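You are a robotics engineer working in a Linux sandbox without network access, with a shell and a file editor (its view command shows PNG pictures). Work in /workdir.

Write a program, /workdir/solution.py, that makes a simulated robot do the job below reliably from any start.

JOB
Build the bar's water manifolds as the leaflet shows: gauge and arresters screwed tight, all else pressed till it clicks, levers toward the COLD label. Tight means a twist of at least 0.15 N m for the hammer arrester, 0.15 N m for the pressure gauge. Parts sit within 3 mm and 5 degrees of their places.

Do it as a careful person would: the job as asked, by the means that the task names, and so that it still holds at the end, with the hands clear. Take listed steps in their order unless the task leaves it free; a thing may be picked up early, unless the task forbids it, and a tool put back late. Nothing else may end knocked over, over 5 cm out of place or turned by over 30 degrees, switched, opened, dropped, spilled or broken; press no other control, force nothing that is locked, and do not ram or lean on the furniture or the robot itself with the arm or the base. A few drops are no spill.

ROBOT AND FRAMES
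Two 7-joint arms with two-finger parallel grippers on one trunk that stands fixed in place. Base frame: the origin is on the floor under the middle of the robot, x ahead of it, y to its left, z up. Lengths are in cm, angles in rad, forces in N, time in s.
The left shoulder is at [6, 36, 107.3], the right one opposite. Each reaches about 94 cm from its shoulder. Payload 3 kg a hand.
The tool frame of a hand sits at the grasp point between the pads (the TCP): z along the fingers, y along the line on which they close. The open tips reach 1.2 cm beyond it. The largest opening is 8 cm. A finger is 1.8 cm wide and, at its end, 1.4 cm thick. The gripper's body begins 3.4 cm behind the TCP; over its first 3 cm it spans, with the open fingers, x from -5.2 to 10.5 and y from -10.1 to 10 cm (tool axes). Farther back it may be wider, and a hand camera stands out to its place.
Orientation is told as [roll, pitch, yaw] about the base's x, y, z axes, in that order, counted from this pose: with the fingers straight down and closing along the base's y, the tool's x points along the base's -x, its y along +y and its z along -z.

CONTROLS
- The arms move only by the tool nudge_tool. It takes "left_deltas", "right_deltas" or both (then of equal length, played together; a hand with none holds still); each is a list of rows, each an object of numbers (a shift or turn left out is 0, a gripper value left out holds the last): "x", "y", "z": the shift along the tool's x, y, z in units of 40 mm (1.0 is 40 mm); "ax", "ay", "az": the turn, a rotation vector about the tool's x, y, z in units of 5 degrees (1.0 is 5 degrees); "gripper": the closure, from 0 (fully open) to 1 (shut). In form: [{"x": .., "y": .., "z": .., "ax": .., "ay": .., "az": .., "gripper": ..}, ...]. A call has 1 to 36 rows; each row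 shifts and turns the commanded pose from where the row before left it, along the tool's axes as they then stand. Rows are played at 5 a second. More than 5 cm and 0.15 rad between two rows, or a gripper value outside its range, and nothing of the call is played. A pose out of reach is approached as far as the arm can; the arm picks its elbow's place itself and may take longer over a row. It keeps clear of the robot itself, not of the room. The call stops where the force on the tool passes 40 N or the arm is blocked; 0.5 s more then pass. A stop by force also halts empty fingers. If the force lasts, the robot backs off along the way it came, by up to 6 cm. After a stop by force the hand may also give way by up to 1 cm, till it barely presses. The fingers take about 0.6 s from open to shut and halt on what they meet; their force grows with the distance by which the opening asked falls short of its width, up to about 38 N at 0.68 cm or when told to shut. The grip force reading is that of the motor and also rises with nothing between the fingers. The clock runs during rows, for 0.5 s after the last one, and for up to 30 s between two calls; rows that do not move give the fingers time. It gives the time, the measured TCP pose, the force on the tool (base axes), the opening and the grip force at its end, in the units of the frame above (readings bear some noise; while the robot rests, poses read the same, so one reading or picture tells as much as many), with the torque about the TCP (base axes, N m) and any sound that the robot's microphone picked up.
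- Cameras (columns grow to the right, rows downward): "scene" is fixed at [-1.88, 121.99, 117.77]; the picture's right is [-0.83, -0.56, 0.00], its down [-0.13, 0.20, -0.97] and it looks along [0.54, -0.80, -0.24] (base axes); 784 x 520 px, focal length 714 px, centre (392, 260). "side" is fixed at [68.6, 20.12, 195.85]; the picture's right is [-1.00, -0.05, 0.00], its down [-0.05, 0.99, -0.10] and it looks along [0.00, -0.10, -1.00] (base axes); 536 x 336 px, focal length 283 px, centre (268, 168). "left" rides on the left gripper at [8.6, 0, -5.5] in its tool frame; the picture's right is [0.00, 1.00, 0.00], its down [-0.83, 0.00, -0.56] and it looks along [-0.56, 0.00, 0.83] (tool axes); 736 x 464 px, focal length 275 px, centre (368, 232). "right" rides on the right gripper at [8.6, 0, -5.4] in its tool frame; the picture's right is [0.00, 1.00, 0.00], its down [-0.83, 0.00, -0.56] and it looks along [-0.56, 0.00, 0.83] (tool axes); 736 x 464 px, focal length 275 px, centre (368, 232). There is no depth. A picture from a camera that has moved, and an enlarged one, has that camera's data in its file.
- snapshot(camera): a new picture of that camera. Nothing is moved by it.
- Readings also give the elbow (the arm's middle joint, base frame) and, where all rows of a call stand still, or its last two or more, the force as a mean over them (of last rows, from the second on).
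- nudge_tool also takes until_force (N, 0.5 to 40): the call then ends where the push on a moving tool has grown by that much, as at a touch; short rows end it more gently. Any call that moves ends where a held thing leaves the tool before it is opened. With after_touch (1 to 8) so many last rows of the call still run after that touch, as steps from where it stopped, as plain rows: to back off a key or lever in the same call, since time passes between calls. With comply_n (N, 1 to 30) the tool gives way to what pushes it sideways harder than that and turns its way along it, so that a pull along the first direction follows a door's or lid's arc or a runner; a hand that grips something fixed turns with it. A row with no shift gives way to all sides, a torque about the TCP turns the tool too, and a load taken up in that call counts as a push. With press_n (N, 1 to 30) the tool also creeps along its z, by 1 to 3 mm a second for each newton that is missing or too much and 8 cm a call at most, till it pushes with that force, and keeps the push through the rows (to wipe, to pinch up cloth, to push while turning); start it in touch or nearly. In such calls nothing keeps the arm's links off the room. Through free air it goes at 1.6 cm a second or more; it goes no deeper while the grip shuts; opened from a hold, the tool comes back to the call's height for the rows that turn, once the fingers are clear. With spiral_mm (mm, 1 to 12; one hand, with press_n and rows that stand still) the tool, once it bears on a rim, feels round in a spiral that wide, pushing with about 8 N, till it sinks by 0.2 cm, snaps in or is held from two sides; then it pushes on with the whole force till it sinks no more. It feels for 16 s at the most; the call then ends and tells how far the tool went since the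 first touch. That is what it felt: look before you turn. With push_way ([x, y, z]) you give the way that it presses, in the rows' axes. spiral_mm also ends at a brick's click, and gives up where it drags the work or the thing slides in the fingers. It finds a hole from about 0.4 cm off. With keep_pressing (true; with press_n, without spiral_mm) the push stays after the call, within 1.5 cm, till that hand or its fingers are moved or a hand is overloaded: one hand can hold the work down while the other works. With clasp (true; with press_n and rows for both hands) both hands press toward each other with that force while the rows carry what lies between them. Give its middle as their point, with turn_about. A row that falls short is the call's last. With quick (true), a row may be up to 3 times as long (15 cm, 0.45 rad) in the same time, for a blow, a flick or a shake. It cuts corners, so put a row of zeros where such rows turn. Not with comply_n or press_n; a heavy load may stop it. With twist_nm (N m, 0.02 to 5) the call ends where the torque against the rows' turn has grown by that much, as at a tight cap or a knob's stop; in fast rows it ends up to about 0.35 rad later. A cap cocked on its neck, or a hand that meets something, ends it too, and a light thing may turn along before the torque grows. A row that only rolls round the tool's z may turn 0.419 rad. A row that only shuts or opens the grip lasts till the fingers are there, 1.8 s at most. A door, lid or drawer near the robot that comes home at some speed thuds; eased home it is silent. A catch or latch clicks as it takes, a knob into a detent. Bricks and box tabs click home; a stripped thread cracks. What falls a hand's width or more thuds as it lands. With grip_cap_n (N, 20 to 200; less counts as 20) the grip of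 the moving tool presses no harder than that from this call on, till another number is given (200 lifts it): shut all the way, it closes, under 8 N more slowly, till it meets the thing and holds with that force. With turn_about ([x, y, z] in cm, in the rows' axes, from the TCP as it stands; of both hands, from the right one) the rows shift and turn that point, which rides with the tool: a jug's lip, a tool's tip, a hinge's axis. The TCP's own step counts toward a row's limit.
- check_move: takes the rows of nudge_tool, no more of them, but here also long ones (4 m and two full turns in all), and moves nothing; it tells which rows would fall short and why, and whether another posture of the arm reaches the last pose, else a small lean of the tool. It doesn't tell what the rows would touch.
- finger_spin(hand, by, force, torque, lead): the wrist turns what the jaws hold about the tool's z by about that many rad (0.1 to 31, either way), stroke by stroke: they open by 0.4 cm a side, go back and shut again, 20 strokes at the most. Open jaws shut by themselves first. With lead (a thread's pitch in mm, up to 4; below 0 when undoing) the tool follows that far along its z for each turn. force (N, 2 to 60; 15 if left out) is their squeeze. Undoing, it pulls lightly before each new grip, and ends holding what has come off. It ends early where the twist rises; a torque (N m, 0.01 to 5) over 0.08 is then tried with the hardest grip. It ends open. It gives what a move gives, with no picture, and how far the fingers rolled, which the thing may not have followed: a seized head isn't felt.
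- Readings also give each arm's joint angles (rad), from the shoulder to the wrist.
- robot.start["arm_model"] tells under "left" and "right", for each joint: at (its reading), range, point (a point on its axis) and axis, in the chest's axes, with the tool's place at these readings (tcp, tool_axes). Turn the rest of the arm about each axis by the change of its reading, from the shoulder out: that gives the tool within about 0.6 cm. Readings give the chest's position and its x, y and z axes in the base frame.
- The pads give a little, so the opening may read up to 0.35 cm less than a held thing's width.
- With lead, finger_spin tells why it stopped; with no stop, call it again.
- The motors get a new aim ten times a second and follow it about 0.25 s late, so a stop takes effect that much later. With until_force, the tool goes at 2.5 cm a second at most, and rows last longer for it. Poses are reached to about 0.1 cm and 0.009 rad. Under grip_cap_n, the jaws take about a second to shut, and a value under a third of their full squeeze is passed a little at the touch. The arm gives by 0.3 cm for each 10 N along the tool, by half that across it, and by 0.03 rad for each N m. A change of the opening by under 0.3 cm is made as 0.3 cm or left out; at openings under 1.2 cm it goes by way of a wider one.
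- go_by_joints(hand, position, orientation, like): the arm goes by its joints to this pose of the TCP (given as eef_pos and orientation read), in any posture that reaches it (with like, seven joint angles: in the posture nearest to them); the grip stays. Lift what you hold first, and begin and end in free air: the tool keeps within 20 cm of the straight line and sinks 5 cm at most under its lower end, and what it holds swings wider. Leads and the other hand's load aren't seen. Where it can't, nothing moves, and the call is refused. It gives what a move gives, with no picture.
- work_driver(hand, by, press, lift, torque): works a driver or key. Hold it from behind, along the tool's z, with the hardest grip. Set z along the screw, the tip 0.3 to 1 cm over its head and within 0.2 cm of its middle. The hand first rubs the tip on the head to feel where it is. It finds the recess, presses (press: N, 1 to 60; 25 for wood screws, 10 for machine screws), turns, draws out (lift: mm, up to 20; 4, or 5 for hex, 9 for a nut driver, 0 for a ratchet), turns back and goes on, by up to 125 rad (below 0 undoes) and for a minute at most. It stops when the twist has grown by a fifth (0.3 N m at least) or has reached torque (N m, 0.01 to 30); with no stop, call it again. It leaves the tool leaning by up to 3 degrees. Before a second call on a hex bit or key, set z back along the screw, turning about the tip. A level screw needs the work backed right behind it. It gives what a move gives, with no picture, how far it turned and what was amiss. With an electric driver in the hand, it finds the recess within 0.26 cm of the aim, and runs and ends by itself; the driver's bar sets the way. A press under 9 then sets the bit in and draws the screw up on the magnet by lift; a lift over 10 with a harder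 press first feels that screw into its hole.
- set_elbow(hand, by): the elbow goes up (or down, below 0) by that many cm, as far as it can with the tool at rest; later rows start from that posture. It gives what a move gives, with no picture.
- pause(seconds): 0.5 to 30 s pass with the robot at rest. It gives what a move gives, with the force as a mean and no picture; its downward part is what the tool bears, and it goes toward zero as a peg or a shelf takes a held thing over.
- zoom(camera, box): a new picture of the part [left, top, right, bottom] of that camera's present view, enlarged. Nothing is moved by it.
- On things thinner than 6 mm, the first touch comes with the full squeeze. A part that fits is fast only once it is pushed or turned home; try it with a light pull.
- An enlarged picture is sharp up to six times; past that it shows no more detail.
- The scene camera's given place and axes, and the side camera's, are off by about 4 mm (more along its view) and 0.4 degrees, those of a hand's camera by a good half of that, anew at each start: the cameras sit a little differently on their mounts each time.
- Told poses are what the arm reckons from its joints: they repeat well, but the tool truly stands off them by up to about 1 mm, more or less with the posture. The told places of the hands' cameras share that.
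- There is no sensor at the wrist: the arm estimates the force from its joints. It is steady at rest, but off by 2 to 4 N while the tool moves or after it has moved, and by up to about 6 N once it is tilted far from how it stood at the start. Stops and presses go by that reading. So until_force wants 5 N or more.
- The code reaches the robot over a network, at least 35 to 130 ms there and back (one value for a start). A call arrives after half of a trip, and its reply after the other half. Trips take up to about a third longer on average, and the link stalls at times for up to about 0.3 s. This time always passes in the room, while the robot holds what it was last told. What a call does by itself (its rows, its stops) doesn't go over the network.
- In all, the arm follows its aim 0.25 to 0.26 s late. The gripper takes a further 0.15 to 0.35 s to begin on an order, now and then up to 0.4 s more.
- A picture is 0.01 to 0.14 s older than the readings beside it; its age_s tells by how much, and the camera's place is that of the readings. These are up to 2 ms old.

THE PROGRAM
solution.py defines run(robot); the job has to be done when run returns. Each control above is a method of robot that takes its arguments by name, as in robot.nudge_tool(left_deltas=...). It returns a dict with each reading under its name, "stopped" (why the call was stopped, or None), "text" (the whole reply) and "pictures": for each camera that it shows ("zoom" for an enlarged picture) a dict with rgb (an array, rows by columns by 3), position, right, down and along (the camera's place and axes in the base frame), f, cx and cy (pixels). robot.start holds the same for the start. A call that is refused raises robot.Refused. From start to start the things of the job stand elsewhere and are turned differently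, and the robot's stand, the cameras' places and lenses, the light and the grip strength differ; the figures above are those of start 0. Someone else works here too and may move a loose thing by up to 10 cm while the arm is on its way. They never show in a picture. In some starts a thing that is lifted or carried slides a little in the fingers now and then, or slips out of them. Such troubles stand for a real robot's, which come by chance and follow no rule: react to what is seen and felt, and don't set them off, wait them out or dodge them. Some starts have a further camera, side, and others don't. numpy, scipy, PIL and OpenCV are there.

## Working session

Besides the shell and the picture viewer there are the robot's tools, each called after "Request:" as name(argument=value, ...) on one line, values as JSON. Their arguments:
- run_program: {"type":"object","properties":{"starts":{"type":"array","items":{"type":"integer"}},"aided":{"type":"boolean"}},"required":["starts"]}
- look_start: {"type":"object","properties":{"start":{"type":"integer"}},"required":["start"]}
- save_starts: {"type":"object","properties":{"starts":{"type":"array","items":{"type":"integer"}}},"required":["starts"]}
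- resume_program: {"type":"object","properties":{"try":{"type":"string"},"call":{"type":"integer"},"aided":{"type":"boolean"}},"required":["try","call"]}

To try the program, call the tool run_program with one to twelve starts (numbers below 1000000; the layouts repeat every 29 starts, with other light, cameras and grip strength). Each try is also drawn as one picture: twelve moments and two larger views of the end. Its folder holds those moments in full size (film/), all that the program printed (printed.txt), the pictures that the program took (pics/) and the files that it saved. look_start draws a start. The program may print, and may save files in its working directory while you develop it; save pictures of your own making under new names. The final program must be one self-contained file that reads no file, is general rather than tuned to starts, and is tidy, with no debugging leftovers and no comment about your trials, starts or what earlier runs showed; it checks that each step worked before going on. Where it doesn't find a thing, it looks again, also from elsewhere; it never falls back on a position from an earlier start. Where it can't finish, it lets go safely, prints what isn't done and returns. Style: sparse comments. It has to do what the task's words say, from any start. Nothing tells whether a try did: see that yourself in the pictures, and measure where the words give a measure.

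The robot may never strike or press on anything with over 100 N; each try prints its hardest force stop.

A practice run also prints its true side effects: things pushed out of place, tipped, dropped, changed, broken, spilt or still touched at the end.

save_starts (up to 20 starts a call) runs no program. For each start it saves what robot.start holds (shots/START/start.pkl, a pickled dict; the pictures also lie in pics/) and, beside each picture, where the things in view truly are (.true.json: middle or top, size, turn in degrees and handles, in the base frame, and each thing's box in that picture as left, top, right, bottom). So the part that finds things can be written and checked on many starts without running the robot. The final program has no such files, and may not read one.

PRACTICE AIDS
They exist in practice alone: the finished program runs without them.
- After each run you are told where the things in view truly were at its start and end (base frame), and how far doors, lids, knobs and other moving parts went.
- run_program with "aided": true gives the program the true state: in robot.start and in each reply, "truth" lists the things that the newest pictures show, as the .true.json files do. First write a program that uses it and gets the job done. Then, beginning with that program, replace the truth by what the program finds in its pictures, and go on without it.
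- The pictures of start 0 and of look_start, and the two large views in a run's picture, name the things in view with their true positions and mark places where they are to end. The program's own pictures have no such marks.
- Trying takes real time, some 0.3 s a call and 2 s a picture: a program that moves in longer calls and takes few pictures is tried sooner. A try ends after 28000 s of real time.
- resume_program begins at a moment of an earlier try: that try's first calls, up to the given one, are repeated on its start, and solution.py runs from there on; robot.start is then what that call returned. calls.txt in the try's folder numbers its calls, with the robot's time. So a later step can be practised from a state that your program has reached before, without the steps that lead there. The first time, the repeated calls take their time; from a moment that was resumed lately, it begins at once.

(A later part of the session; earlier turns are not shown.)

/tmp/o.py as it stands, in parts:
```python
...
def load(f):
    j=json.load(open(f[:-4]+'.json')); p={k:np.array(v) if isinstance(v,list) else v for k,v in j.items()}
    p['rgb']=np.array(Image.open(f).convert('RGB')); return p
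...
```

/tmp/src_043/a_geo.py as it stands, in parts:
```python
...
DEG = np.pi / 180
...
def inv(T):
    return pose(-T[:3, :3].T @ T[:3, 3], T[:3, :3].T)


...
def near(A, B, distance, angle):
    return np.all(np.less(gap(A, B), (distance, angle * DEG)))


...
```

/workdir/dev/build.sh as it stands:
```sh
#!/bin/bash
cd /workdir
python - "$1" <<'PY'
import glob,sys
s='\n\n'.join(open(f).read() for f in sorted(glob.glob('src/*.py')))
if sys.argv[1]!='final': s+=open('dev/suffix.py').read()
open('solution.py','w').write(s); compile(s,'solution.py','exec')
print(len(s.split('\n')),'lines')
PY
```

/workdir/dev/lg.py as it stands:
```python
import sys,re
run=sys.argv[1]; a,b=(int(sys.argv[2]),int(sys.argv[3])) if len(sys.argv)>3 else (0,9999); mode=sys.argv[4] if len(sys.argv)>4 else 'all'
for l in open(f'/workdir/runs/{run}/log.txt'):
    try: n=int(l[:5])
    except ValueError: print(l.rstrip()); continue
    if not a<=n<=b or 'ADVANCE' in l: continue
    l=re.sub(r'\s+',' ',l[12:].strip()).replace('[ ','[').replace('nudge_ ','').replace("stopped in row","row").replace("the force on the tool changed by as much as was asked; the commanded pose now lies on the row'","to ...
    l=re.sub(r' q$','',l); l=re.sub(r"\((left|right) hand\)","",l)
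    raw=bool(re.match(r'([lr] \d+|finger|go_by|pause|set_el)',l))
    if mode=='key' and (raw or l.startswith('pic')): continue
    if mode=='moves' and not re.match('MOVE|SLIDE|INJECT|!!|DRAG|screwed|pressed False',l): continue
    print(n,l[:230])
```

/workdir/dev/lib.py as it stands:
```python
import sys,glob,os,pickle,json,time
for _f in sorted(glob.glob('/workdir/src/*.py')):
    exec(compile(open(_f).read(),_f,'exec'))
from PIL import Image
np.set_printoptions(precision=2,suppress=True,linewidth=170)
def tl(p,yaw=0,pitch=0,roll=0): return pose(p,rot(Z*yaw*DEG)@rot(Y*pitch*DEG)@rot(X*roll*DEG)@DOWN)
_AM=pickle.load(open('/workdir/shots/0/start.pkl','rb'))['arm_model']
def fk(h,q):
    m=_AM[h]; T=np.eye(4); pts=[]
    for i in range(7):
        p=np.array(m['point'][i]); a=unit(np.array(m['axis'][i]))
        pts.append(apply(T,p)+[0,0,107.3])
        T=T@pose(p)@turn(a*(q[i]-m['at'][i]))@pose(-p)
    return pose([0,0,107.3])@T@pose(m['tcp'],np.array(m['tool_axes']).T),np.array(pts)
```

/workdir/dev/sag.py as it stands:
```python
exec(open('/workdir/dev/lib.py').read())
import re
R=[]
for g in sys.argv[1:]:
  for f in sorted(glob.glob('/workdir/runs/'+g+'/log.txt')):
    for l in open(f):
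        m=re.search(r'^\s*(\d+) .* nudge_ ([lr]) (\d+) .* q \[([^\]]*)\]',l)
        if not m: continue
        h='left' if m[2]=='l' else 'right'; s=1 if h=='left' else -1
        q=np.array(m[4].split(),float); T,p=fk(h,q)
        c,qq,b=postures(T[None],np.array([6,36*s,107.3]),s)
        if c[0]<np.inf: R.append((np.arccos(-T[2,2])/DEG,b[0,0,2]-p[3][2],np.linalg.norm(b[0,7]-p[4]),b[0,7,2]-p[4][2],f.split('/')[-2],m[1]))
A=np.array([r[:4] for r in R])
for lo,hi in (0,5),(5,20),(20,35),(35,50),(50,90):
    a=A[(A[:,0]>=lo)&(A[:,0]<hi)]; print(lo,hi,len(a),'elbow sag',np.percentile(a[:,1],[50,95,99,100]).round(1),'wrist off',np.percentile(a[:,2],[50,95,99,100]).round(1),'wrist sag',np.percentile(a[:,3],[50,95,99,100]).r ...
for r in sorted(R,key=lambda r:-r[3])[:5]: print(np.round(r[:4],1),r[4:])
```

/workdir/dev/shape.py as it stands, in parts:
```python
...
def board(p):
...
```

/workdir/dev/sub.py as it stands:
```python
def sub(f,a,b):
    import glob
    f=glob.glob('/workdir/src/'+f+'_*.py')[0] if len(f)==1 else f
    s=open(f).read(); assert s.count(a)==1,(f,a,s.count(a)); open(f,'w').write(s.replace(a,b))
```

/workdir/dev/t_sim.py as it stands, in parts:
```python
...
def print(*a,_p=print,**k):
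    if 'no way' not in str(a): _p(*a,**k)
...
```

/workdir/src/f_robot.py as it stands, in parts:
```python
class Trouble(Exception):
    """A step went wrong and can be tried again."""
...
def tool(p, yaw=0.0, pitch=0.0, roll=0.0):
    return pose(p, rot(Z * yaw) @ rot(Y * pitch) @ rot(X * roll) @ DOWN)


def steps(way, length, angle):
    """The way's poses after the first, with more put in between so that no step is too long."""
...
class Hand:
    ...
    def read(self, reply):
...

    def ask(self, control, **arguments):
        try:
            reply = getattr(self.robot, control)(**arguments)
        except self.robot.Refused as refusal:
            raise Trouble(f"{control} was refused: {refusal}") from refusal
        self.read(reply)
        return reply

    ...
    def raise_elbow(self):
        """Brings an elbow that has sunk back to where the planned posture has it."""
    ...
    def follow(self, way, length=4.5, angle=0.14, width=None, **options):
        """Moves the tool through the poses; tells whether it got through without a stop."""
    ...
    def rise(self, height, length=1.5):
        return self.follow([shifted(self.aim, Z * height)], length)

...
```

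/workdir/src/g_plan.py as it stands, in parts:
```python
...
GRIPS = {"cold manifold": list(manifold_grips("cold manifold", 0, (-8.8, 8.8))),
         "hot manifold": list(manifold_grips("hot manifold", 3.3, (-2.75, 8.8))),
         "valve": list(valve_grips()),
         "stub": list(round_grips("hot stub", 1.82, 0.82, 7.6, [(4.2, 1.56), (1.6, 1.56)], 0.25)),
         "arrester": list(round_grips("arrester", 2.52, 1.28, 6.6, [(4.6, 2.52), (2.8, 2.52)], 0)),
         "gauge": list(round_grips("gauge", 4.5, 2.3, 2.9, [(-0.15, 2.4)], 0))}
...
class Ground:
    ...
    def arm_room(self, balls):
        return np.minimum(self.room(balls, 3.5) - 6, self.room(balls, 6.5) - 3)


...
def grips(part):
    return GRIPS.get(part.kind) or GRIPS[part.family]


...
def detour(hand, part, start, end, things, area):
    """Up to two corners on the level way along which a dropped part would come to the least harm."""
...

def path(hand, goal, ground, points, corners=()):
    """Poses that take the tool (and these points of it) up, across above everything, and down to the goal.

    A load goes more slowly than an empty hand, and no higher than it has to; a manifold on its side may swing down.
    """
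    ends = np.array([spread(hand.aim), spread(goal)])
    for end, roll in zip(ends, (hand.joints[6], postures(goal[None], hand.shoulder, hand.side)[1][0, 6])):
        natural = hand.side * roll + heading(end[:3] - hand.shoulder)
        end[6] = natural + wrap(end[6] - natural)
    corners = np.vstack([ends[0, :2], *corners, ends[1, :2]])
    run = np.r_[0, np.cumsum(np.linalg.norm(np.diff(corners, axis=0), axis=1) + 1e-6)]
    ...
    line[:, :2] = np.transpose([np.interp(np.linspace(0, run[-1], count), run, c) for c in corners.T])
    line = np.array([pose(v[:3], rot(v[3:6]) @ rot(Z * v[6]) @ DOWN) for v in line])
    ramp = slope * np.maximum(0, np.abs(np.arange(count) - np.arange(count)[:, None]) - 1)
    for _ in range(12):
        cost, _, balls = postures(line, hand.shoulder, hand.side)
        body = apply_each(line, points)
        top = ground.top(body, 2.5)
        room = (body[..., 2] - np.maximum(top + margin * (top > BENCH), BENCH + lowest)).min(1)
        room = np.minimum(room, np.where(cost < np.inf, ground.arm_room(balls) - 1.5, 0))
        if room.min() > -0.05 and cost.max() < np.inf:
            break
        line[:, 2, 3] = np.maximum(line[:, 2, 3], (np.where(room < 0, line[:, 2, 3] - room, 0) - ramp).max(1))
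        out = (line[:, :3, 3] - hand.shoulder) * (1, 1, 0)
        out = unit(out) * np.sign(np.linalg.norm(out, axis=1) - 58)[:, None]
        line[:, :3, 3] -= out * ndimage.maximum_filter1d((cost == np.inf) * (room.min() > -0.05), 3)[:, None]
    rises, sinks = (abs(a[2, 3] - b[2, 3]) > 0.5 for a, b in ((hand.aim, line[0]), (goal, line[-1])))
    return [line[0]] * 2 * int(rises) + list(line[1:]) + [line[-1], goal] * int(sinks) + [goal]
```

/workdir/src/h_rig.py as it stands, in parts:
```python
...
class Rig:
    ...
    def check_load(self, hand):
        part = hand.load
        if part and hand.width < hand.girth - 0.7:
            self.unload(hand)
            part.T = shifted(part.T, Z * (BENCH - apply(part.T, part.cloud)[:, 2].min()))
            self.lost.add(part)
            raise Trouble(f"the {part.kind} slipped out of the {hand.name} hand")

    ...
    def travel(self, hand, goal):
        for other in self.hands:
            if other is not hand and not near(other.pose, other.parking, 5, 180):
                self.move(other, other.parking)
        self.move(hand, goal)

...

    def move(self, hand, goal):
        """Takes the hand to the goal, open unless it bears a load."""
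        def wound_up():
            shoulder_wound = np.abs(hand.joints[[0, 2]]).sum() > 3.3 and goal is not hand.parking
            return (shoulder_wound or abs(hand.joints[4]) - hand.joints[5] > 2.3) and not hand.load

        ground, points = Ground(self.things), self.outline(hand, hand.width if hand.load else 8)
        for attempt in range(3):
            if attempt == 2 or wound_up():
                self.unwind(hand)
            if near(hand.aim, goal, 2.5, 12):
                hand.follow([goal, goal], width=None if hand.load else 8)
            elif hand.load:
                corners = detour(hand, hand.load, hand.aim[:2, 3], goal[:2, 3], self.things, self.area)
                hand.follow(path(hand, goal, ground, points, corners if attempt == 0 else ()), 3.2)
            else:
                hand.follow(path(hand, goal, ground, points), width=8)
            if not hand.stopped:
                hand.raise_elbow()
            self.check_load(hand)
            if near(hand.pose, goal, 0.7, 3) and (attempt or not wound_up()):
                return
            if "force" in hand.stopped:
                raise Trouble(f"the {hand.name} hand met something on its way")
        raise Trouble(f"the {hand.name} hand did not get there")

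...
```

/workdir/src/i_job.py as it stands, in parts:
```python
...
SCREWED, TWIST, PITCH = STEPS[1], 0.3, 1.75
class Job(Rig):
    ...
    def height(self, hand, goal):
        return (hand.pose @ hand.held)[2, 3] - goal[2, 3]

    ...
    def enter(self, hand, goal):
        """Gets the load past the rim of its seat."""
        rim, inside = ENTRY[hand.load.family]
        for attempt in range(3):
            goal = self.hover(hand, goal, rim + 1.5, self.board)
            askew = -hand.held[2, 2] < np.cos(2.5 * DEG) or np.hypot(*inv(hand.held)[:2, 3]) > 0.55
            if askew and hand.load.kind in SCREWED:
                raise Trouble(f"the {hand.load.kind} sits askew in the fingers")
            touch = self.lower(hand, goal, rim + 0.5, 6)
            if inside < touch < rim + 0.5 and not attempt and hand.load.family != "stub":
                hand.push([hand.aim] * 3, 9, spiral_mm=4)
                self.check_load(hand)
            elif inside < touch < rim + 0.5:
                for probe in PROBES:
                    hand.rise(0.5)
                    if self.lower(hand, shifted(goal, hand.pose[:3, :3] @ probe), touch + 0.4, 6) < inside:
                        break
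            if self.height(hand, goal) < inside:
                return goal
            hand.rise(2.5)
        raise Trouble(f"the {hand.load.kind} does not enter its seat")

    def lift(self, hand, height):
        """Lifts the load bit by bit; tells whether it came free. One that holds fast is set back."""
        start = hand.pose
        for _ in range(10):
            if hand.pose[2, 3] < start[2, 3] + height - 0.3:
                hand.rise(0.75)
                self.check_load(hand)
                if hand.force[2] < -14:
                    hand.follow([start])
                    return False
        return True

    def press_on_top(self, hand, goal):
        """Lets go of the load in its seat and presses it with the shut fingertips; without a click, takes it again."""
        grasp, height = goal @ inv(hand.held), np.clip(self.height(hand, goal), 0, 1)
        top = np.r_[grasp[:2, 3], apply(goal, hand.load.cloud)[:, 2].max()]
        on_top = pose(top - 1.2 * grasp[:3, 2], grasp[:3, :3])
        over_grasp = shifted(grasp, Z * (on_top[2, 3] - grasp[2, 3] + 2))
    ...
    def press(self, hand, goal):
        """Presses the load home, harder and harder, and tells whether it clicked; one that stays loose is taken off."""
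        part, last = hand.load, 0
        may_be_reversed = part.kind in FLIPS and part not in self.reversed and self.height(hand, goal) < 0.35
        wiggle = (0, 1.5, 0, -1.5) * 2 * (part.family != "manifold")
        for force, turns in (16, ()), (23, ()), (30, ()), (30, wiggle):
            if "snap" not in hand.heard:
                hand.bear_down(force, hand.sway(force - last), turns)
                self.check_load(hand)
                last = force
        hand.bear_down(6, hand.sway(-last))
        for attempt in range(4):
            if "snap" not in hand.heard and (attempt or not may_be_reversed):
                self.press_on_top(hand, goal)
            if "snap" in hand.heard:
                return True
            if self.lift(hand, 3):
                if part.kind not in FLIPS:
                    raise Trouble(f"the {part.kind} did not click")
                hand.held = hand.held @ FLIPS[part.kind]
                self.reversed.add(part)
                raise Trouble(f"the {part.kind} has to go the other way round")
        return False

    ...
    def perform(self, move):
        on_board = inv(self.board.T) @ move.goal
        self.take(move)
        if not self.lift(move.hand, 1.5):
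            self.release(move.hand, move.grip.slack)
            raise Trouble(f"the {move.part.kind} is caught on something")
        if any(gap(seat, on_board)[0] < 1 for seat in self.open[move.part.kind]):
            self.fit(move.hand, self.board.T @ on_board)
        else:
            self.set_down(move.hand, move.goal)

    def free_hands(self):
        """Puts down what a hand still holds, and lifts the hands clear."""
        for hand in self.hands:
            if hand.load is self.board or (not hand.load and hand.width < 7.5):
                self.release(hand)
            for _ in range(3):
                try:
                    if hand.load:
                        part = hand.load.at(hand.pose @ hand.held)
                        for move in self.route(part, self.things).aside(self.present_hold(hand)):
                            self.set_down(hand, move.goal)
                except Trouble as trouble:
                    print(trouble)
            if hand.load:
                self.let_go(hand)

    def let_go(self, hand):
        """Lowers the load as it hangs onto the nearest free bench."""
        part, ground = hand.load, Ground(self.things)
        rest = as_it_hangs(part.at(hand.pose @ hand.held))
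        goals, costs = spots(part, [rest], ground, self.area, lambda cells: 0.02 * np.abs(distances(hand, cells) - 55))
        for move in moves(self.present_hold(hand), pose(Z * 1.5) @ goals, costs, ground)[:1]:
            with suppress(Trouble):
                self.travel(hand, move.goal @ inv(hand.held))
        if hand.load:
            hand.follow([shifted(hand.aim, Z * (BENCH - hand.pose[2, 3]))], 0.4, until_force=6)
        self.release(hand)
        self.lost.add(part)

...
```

```bash
cd /workdir && cp -r src /tmp/src_047 && cat > /tmp/e1.py <<'EOF'
exec(open('/workdir/dev/sub.py').read())
sub('g', '''    """Poses that take the tool (and these points of it) up, across above everything, and down to the goal.
''', '''    """Poses that take the tool (and these points of it) up, and across above everything to over the goal.
''')
sub('g', '''ground.arm_room(balls) - 1.5, 0))''', '''ground.arm_room(balls) - 1.5 - 3.5 * leans(line), 0))''')
sub('g', '''    rises, sinks = (abs(a[2, 3] - b[2, 3]) > 0.5 for a, b in ((hand.aim, line[0]), (goal, line[-1])))
    return [line[0]] * 2 * int(rises) + list(line[1:]) + [line[-1], goal] * int(sinks) + [goal]''',
'''    return [line[0]] * 2 * int(abs(hand.aim[2, 3] - line[0, 2, 3]) > 0.5) + list(line[1:]) + [line[-1]]''')
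sub('g', '''def path(hand,''', '''def leans(tools):
    return np.asarray(tools)[..., 2, 2] > -np.cos(20 * DEG)


def path(hand,''')
sub('h', '''    def move(self, hand, goal):
''', '''    def cross(self, hand, way, goal):
        """Follows the way and sinks to the goal; in stages where the tool leans, as the elbow then tends to sag."""
        size, pace = (8, 1.2) if leans(way).any() else (len(way), 2.5)
        stages = [way[i:i + size] for i in range(0, len(way), size)]
        if not near(way[-1], goal, 0.05, 1):
            stages.append(steps([way[-1], goal], pace, 0.14) + [goal])
        for stage in stages:
            if not (hand.follow(stage, 3.2) if hand.load else hand.follow(stage, width=8)):
                return
            self.check_load(hand)
            hand.raise_elbow()

    def move(self, hand, goal):
''')
sub('h', '''                hand.follow([goal, goal], width=None if hand.load else 8)
            elif hand.load:
                corners = detour(hand, hand.load, hand.aim[:2, 3], goal[:2, 3], self.things, self.area)
                hand.follow(path(hand, goal, ground, points, corners if attempt == 0 else ()), 3.2)
            else:
                hand.follow(path(hand, goal, ground, points), width=8)
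            if not hand.stopped:
                hand.raise_elbow()
            self.check_load(hand)
''', '''                way = [goal, goal]
            elif hand.load and not attempt:
                corners = detour(hand, hand.load, hand.aim[:2, 3], goal[:2, 3], self.things, self.area)
                way = path(hand, goal, ground, points, corners)
            else:
                way = path(hand, goal, ground, points)
            self.cross(hand, way, goal)
            self.check_load(hand)
''')
sub('i', '''            if self.height(hand, goal) < inside:
                return goal
            hand.rise(2.5)
''', '''            if self.height(hand, goal) < max(inside, touch - (rim - inside) - 0.15) or not self.withdraw(hand):
                return goal
''')
sub('i', '''    def lift(self, hand, height):
''', '''    def lift(self, hand, height, pull):
''')
sub('i', '''hand.force[2] < -14:''', '''hand.force[2] < -pull:''')
sub('i', '''        return True

    def press_on_top''', '''        return True

    def withdraw(self, hand):
        """Lifts the load off its seat, with less pull than it takes to hoist the board."""
        return self.lift(hand, 3, 9.5 if hand.load.family == "manifold" else 7.5)

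    def press_on_top''')
s=open('/workdir/src/i_job.py').read()
s=s.replace('if self.lift(hand, 3):','if self.withdraw(hand):').replace('self.lift(move.hand, 1.5)','self.lift(move.hand, 1.5, 14)')
open('/workdir/src/i_job.py','w').write(s)
sub('i', '''                except Trouble as trouble:
                    print(trouble)
            if hand.load:
                self.let_go(hand)
''', '''                except Trouble as trouble:
                    print(trouble)
                    if hand.knocked():
                        break
            if hand.load:
                self.let_go(hand)
''')
sub('i', '''        """Lowers the load as it hangs onto the nearest free bench."""''', '''        """Lowers the load as it hangs onto the nearest free bench; after a knock, where it is."""''')
sub('i', '''            with suppress(Trouble):
                self.travel(hand, move.goal @ inv(hand.held))
''', '''            with suppress(Trouble):
                if not hand.knocked():
                    self.travel(hand, move.goal @ inv(hand.held))
''')
sub('h', '''if "force" in hand.stopped:''', '''if hand.knocked():''')
sub('f', '''    def ask(self''', '''    def knocked(self):
        return "passed its limit" in self.stopped

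    def ask(self''')
EOF
python /tmp/e1.py; grep -ho "STOP .*" runs/04*/log.txt | sed 's/[0-9][0-9.]*/N/g' | cut -c1-110 | sort | uniq -c | sort -rn | head -20; grep -n "path(" dev/*.py | head
```

```text
   1071 STOP stopped in row N (left hand): the force on the tool changed by as much as was asked; the commanded pose n
    953 STOP stopped in row N (right hand): the force on the tool changed by as much as was asked; the commanded pose 
    180 STOP the twist at the wrist rose to the torque asked for
     57 STOP stopped in row N (left hand): it sank and bears again, or is held from two sides; the commanded pose is n
     45 STOP stopped in row N (left hand): the held thing left the tool; the commanded pose is now the measured one
     22 STOP stopped in row N (right hand): the held thing left the tool; the commanded pose is now the measured one
     13 STOP stopped in row N (right hand): the force on the tool passed its limit at N N (the readings are from after
      6 STOP stopped in row N (right hand): it sank and bears again, or is held from two sides; the commanded pose is 
      1 STOP stopped in row N (left hand): the arm was blocked (forearm on something outside); the commanded pose is n
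```

```bash
cd /workdir && cat > /tmp/e2.py <<'EOF'
exec(open('/workdir/dev/sub.py').read())
sub('f', '''        return "passed its limit" in self.stopped
''', '''        return "passed its limit" in self.stopped or "something outside" in self.stopped
''')
EOF
python /tmp/e2.py; dev/build.sh; awk 'length>120' src/*.py; echo /workdir/runs/047_start117/state_143.pkl > dev/resume.txt
```

```text
2203 lines
```

Request:
resume_program(try="047_start117", call=143, aided=true)

```text
start 117: the program ran to its end; ended at 1272 s after 383 calls; force stops 0; side effects: none; picture: runs/048_start117/film.png
truly, at the start (base frame, cm): manifold board middle [68.2, 12.7, 75.3], turned -92.0 degrees; hot manifold middle [82.4, 44.5, 75.8], turned -3.0 degrees; hot valve middle [66.0, 46.0, 75.1], turned -22.0 degrees; pipe stub middle [84.6, -13.8, 79.0], turned -98.0 degrees; hot valve middle [47.2, 12.9, 75.1], turned 110.0 degrees; pipe stub middle [77.9, -18.9, 79.0], turned -98.0 degrees; hot valve middle [74.4, 58.0, 75.1], turned -9.0 degrees; pipe stub middle [83.0, -25.7, 79.0], turned -98.0 degrees; hammer arrester middle [68.8, -12.8, 75.3], turned 135.0 degrees; cold manifold middle [54.7, 13.6, 77.3], turned -91.0 degrees; cold valve middle [54.8, 35.7, 75.1], turned -19.0 degrees; pipe stub middle [78.7, -13.0, 79.0], turned -98.0 degrees; cold valve middle [83.0, 30.2, 75.1], turned -50.0 degrees; pipe stub middle [83.8, -19.7, 79.0], turned -98.0 degrees; cold valve middle [61.7, 56.6, 75.1], turned 0.0 degrees; pipe stub middle [77.1, -24.9, 79.0], turned -98.0 degrees
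truly, at the end (base frame, cm): manifold board middle [54.6, 12.9, 75.3], turned -88.0 degrees; hot manifold middle [58.7, 9.7, 79.1], turned -88.0 degrees; hot valve middle [57.8, 18.5, 83.4], turned -88.0 degrees; pipe stub middle [58.8, 7.5, 88.6], turned -103.0 degrees; hot valve middle [58.2, 7.5, 83.4], turned -88.0 degrees; pipe stub middle [58.4, 18.5, 88.6], turned -103.0 degrees; hot valve middle [58.0, 13.0, 83.4], turned -90.0 degrees; pipe stub middle [58.6, 13.0, 88.6], turned -103.0 degrees; hammer arrester middle [59.0, 0.8, 84.5], turned -41.0 degrees; cold manifold middle [50.6, 12.7, 79.1], turned -88.0 degrees; cold valve middle [50.0, 12.7, 83.4], turned -88.0 degrees; pipe stub middle [50.4, 18.2, 88.6], turned -103.0 degrees; cold valve middle [49.8, 18.2, 83.4], turned -88.0 degrees; pipe stub middle [50.8, 7.2, 88.6], turned -103.0 degrees; cold valve middle [50.2, 7.2, 83.4], turned -89.0 degrees; pipe stub middle [50.6, 12.7, 88.6], turned -103.0 degrees
526: Both manifolds are built.
calls 526 clock 1272 real 565 cpu 24
```

```bash
cd /workdir && python dev/lg.py 048_start117 143 160 all | cut -c1-200; grep -c set_el runs/048_start117/log.txt; grep leant runs/048*/log.txt | cut -c1-200; python dev/sag.py '048*'; echo /workdir/runs/047_start137/state_204.pkl > dev/resume.txt
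```

```text
143 MOVE right arrester [68.77 -12.72 75.28] -> [66. -32. 74.] lean 42>48 skew 0 cost 5.1
144 r 8 [55.74, -2.87, 93.12] F [-0.4, 0.1, -1.1] w 7.94
145 set_el r 0 {'by': 11.235695591481004} [55.73, -2.87, 93.14] F [0.2, 1.0, 0.1] w 7.94 q [1.17 0.36 -0.57 2.05 0.01 0.75 0.17]
146 r 8 [62.12, -7.69, 93.12] F [-1.3, 0.4, 1.8] w 7.94
147 r 8 [68.45, -12.36, 93.16] F [0.7, 0.7, -0.4] w 7.94
148 r 1 [68.46, -12.38, 93.17] F [1.1, 0.5, 0.3] w 7.94
149 r 12 [68.44, -12.34, 80.65] F [0.5, 0.5, 2.3] w 7.94 q [0.93 0.8 -0.52 1.84 -0.75 0.52 -1.14]
150 pic 1 right
150 locate arrester [1.28] [68.77 -12.74 75.28] moved [-0. -0.02 0. ] 0.0 TRUE [0.02 -0.04 0.02] tilt 90/90
151 r 4 [68.39, -12.22, 79.66] F [1.4, 1.8, 2.1] w 4.05
152 r 9 {uf: 9} [68.44, -12.36, 75.77] F [0.8, -0.6, 0.1] w 4.05 q [0.92 0.92 -0.52 1.78 -0.73 0.48 -1.1 ]
153 r 1 [68.44, -12.36, 75.78] F [1.1, -0.3, 0.3] w 2.51
154 r 1 [68.44, -12.41, 76.47] F [0.0, -0.7, -2.5] w 2.51
155 r 1 [68.4, -12.35, 77.2] F [1.3, 1.3, -0.6] w 2.51
156 r 8 [67.43, -21.58, 81.97] F [-1.2, 0.4, -1.6] w 2.51
157 r 8 [66.22, -32.31, 84.24] F [-1.5, 0.4, -1.2] w 2.51
158 r 5 [66.37, -32.31, 80.09] F [-2.5, 1.1, -2.3] w 2.51
159 pic 2 right
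159 in hand 0.62x109 0.66x112 0.67x115 0.62x113 [-0.09 -0.1 -0.01] [0.47 0.01 0.18] TRUE [-0.04 0.05 -0.03] tilt 0/0
160 r 4 {uf: 10} [66.28, -32.22, 79.18] F [-3.0, 1.4, -2.2] w 2.51
1
0 5 39 elbow sag [0.  0.8 0.9 0.9] wrist off [0.6 1.8 2.6 2.9] wrist sag [-0.  0.  0.  0.]
5 20 12 elbow sag [0.2 0.5 0.6 0.6] wrist off [0.8 1.4 1.5 1.5] wrist sag [-0.   0.1  0.1  0.1]/workdir/dev/sag.py:12: RuntimeWarning: invalid value encountered in arccos
  if c[0]<np.inf: R.append((np.arccos(-T[2,2])/DEG,b[0,0,2]-p[3][2],np.linalg.norm(b[0,7]-p[4]),b[0,7,2]-p[4][2],f.split('/')[-2],m[1]))
Traceback (most recent call last):
  File "/workdir/dev/sag.py", line 15, in <module>
    a=A[(A[:,0]>=lo)&(A[:,0]<hi)]; print(lo,hi,len(a),'elbow sag',np.percentile(a[:,1],[50,95,99,100]).round(1),'wrist off',np.percentile(a[:,2],[50,95,99,100]).round(1),'wrist sag',np.percentile(a[:,3],[50,95,99,100]).round(1))
                                                                  ~~~~~~~~~~~~~^^^^^^^^^^^^^^^^^^^^^^^
IndexError: index -1 is out of bounds for axis 0 with size 0
```

Request:
resume_program(try="047_start137", call=204, aided=true)

```text
start 137: the program ran to its end; ended at 1613 s after 522 calls; force stops 0; side effects: none; picture: runs/049_start137/film.png
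truly, at the start (base frame, cm): manifold board middle [71.6, 10.1, 75.3], turned -89.0 degrees; hot manifold middle [85.8, 13.4, 75.8], turned 91.0 degrees; hot valve middle [57.8, 32.4, 75.1], turned -99.0 degrees; pipe stub middle [80.5, -18.2, 79.0], turned -88.0 degrees; hot valve middle [63.1, 40.5, 75.2], turned -160.0 degrees; pipe stub middle [74.7, -24.4, 79.0], turned -88.0 degrees; hot valve middle [68.9, 53.9, 75.1], turned 171.0 degrees; pipe stub middle [80.9, -30.2, 79.0], turned -88.0 degrees; hammer arrester middle [62.7, -11.9, 75.3], turned 10.0 degrees; cold manifold middle [54.4, 7.9, 77.3], turned 101.0 degrees; cold valve middle [87.2, 44.7, 75.1], turned 79.0 degrees; pipe stub middle [74.5, -18.4, 79.0], turned -88.0 degrees; cold valve middle [68.6, 39.4, 75.2], turned -28.0 degrees; pipe stub middle [80.7, -24.2, 79.0], turned -88.0 degrees; cold valve middle [60.4, 50.4, 75.1], turned -54.0 degrees; pipe stub middle [74.9, -30.4, 79.0], turned -88.0 degrees
truly, at the end (base frame, cm): manifold board middle [60.2, 7.2, 75.3], turned -83.0 degrees; hot manifold middle [64.6, 4.5, 79.1], turned -82.0 degrees; hot valve middle [62.8, 13.0, 83.4], turned -80.0 degrees; pipe stub middle [64.1, 7.7, 88.6], turned -84.0 degrees; hot valve middle [64.3, 2.2, 83.4], turned -82.0 degrees; pipe stub middle [63.4, 13.2, 88.6], turned -83.0 degrees; hot valve middle [63.5, 7.6, 83.4], turned -82.0 degrees; pipe stub middle [64.9, 2.3, 88.6], turned -83.0 degrees; hammer arrester middle [57.8, -5.4, 84.5], turned -50.0 degrees; cold manifold middle [56.2, 6.7, 79.1], turned -83.0 degrees; cold valve middle [54.9, 12.1, 83.4], turned -83.0 degrees; pipe stub middle [55.5, 12.1, 88.6], turned -83.0 degrees; cold valve middle [55.6, 6.6, 83.4], turned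 -83.0 degrees; pipe stub middle [56.2, 6.7, 88.6], turned -83.0 degrees; cold valve middle [56.3, 1.1, 83.4], turned -81.0 degrees; pipe stub middle [56.9, 1.2, 88.6], turned -83.0 degrees
282: the arrester sits askew in the fingers
435: the hot valve slipped out of the left hand
726: Both manifolds are built.
calls 726 clock 1613 real 910 cpu 38
```

```bash
cd /workdir && python dev/lg.py 049_start137 212 226 all | cut -c1-200; python dev/lg.py 049_start137 268 296 all | cut -c1-200
```

```text
212 r 1 [66.07, -36.01, 80.63] F [0.9, -1.2, -0.2] w 2.54
213 r 1 [66.02, -36.01, 81.29] F [0.5, -0.8, -1.9] w 2.54
214 r 1 [66.02, -36.01, 82.17] F [1.1, -0.9, 0.2] w 2.5
215 r 16 [58.01, -5.68, 90.4] F [-0.3, 0.0, -0.9] w 2.47 q [0.28 0.39 0.25 2.02 -0.13 0.75 -0.55]
216 r 2 [57.82, -5.73, 89.84] F [-0.6, -0.6, 0.4] w 2.47
217 pic 2 right
217 in hand 0.35x96 0.28x103 0.18x111 0.19x102 0.60x85 0.63x94 0.63x98 0.51x92 [0.35 -0.01 0.94] [-0.25 0.01 2.13] TRUE [-0.02 0.31 -0.62] tilt 0/0
217 locate board [1.18] [59.88 6.93 76.38] moved [-0.02 0.06 0. ] 0.2 TRUE [-0.19 0.03 0.05] tilt 0/0
218 r 2 [57.85, -5.19, 90.74] F [0.7, -0.4, -1.2] w 2.47
219 pic 3 right
219 in hand 0.62x84 0.61x90 0.61x97 0.49x95 0.44x81 0.61x88 0.47x95 0.49x90 [0. -0.01 0. ] [-0.04 0. -1.25] TRUE [-0.08 0.33 -0.63] tilt 0/0
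219 locate board [1.18] [59.89 6.93 76.38] moved [0.01 -0. 0. ] 0.0 TRUE [-0.2 0.03 0.05] tilt 0/0
220 r 5 {uf: 10} [57.79, -5.15, 89.83] F [-0.7, -1.7, 3.6] w 2.47
221 r 14 {uf: 6} [57.84, -5.15, 89.81] F [0.6, -0.5, 0.0] w 2.47 q [0.29 0.4 0.25 2.01 -0.15 0.74 -0.55] STOP row 4 : touchs line, as far along as t
221 lower: height 1.87
222 r 1 [57.78, -5.24, 90.51] F [0.0, -1.1, -1.5] w 2.47
223 r 1 [57.76, -5.25, 91.28] F [0.0, -1.2, -1.4] w 2.47
224 r 1 [57.74, -5.24, 92.1] F [0.2, -0.7, -1.6] w 2.47
225 r 1 [57.74, -5.24, 92.8] F [0.7, -0.2, -1.3] w 2.47
226 r 2 [57.84, -5.2, 90.73] F [0.3, -0.1, -0.6] w 2.47
268 r 16 {uf: 6} [57.79, -5.58, 89.9] F [1.1, -0.7, 0.2] w 2.47 q [0.29 0.39 0.25 2.03 -0.16 0.73 -0.53] STOP row 5 : touchs line, as far along as t
268 lower: height 1.96
269 r 1 [57.77, -5.58, 90.32] F [0.7, -0.5, -1.5] w 2.47
270 r 4 {uf: 10} [57.72, -4.82, 90.1] F [1.1, -1.4, -0.3] w 2.47
271 r 15 {uf: 6} [57.73, -4.79, 89.86] F [1.2, -1.6, 1.1] w 2.47 q [0.3 0.4 0.25 2.02 -0.17 0.73 -0.52] STOP row 4 : touchs line, as far along as t
271 lower: height 1.92
272 r 1 [57.73, -4.81, 90.35] F [0.7, -0.9, -1.3] w 2.47
273 r 4 {uf: 10} [58.18, -5.19, 90.12] F [0.2, 0.0, -0.2] w 2.47
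274 r 15 {uf: 6} [58.17, -5.16, 89.73] F [0.0, -0.4, -1.1] w 2.47 q [0.29 0.41 0.26 2.01 -0.15 0.73 -0.55] STOP row 5 : touchs line, as far along as t
274 lower: height 1.78
275 r 1 [58.21, -5.26, 90.49] F [0.8, 0.4, -1.2] w 2.47
276 r 1 [58.27, -5.21, 91.27] F [0.4, -0.2, -1.1] w 2.47
277 r 1 [58.29, -5.23, 92.05] F [-0.7, 0.3, -1.4] w 2.47
278 r 1 [58.27, -5.25, 92.77] F [-0.4, -0.3, -1.3] w 2.47
279 r 2 [57.83, -5.1, 90.8] F [-0.5, -0.1, -0.5] w 2.47
280 pic 5 right
280 in hand 0.59x93 0.69x100 0.59x103 0.47x99 [0.18 0.01 0. ] [-0.41 0.01 -0.27] TRUE [-0.05 0.37 -0.68] tilt 0/0
280 locate board [1.23] [60.08 7.17 76.38] moved [0.18 0.23 0. ] 0.4 TRUE [-0.19 -0.01 0.05] tilt 0/0
281 r 2 [58.17, -4.68, 90.63] F [-0.1, -0.7, -1.2] w 2.47
282 pic 6 right
282 in hand 0.63x95 0.73x98 0.61x103 0.46x99 [0. 0. 0.] [-0.17 0. -0.38] TRUE [-0.05 0.42 -0.62] tilt 0/1
282 locate board [1.21] [60.06 7.15 76.38] moved [-0.02 -0.02 0. ] 0.0 TRUE [-0.17 0.01 0.05] tilt 0/0
282 !! the arrester sits askew in the fingers
283 r 16 [66.07, -35.33, 84.7] F [0.0, -0.3, -0.9] w 2.47 q [-0.14 0.48 0.15 2.05 -0.14 0.6 -1.2 ]
284 r 2 [66.15, -35.29, 83.08] F [0.3, 0.1, -1.9] w 2.47
285 pic 7 right
285 in hand 0.56x117 0.62x123 0.55x126 0.41x121 0.43x108 0.59x114 0.46x122 0.42x116 [0. 0. 0.] [0.23 0.01 -0.28] TRUE [-0.01 0.44 -0.66] tilt 1/0
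286 r 4 {uf: 10} [66.05, -35.25, 82.18] F [0.2, -0.1, 0.1] w 2.47
287 r 7 {uf: 5} [66.05, -35.25, 82.18] F [-0.2, 0.1, 0.3] w 2.47 q STOP row 3 : touchs line, as far along as t
287 lower: height 0.63
288 r 1 [66.06, -35.25, 82.18] F [0.0, 0.2, 0.2] w 3.96
289 r 3 [66.07, -35.24, 86.63] F [0.2, -0.5, -0.7] w 3.96
289 MOVE right arrester [65.95 -35.94 78.12] -> [57.96 -5.42 80.4 ] lean 0>0 skew 0 cost 0.0
290 r 12 [65.94, -35.93, 85.58] F [0.0, -0.9, -0.4] w 7.97 q [0.06 0.46 -0.06 2.04 0.04 0.65 -0.03]
291 pic 8 right
291 locate arrester [1.05] [66.1 -35.76 78.12] moved [0.15 0.18 0. ] 0.0 TRUE [-0.1 0.16 0. ] tilt 0/0
292 r 4 [66.14, -35.77, 84.6] F [-0.4, -0.2, 0.1] w 3.96
293 r 9 {uf: 9} [66.12, -35.73, 80.55] F [-0.3, -0.2, 0.9] w 3.96 q [0.06 0.57 -0.05 2.01 0.05 0.56 -0.03]
294 r 1 [66.12, -35.74, 80.55] F [-0.7, -0.3, 0.6] w 2.54
295 r 1 [66.11, -35.72, 81.25] F [0.0, -0.1, -1.3] w 2.54
296 r 1 [66.1, -35.74, 82.07] F [0.5, -0.5, -0.6] w 2.54
```

```bash
cd /workdir && cat > /tmp/e3.py <<'EOF'
exec(open('/workdir/dev/sub.py').read())
sub('i', '''            askew = -hand.held[2, 2] < np.cos(2.5 * DEG) or np.hypot(*inv(hand.held)[:2, 3]) > 0.55
            if askew and hand.load.kind in SCREWED:
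                raise Trouble(f"the {hand.load.kind} sits askew in the fingers")
''', '''            slid = np.linalg.norm((inv(hand.held) - grips(hand.load)[0].tool)[:3, 3] * (1, 1, 0.7)) > 0.55
            if hand.load.kind in SCREWED and (slid or -hand.held[2, 2] < np.cos(2.5 * DEG)):
                raise Trouble(f"the {hand.load.kind} has shifted in the fingers")
''')
sub('h', '''        size, pace = (8, 1.2) if leans(way).any() else (len(way), 2.5)
        stages = [way[i:i + size] for i in range(0, len(way), size)]
''', '''        count, pace = (-(-len(way) // 8), 1.2) if leans(way).any() else (1, 2.5)
        stages = np.array_split(np.array(way), count)
''')
EOF
python /tmp/e3.py; dev/build.sh; awk 'length>120' src/*.py; python - <<'EOF'
exec(open('/workdir/dev/lib.py').read())
for k in 'arrester','gauge':
    print(k,[ (g.tool[:3,3].round(2).tolist(),g.fits) for g in GRIPS[k] if g.fits], GRIPS[k][0].tool[:3,3])
EOF
```

```text
2203 lines
arrester [([0.0, 0.0, 6.6], True)] [0.  0.  6.6]
gauge [([0.0, 0.0, 2.9], True)] [0.  0.  2.9]
```

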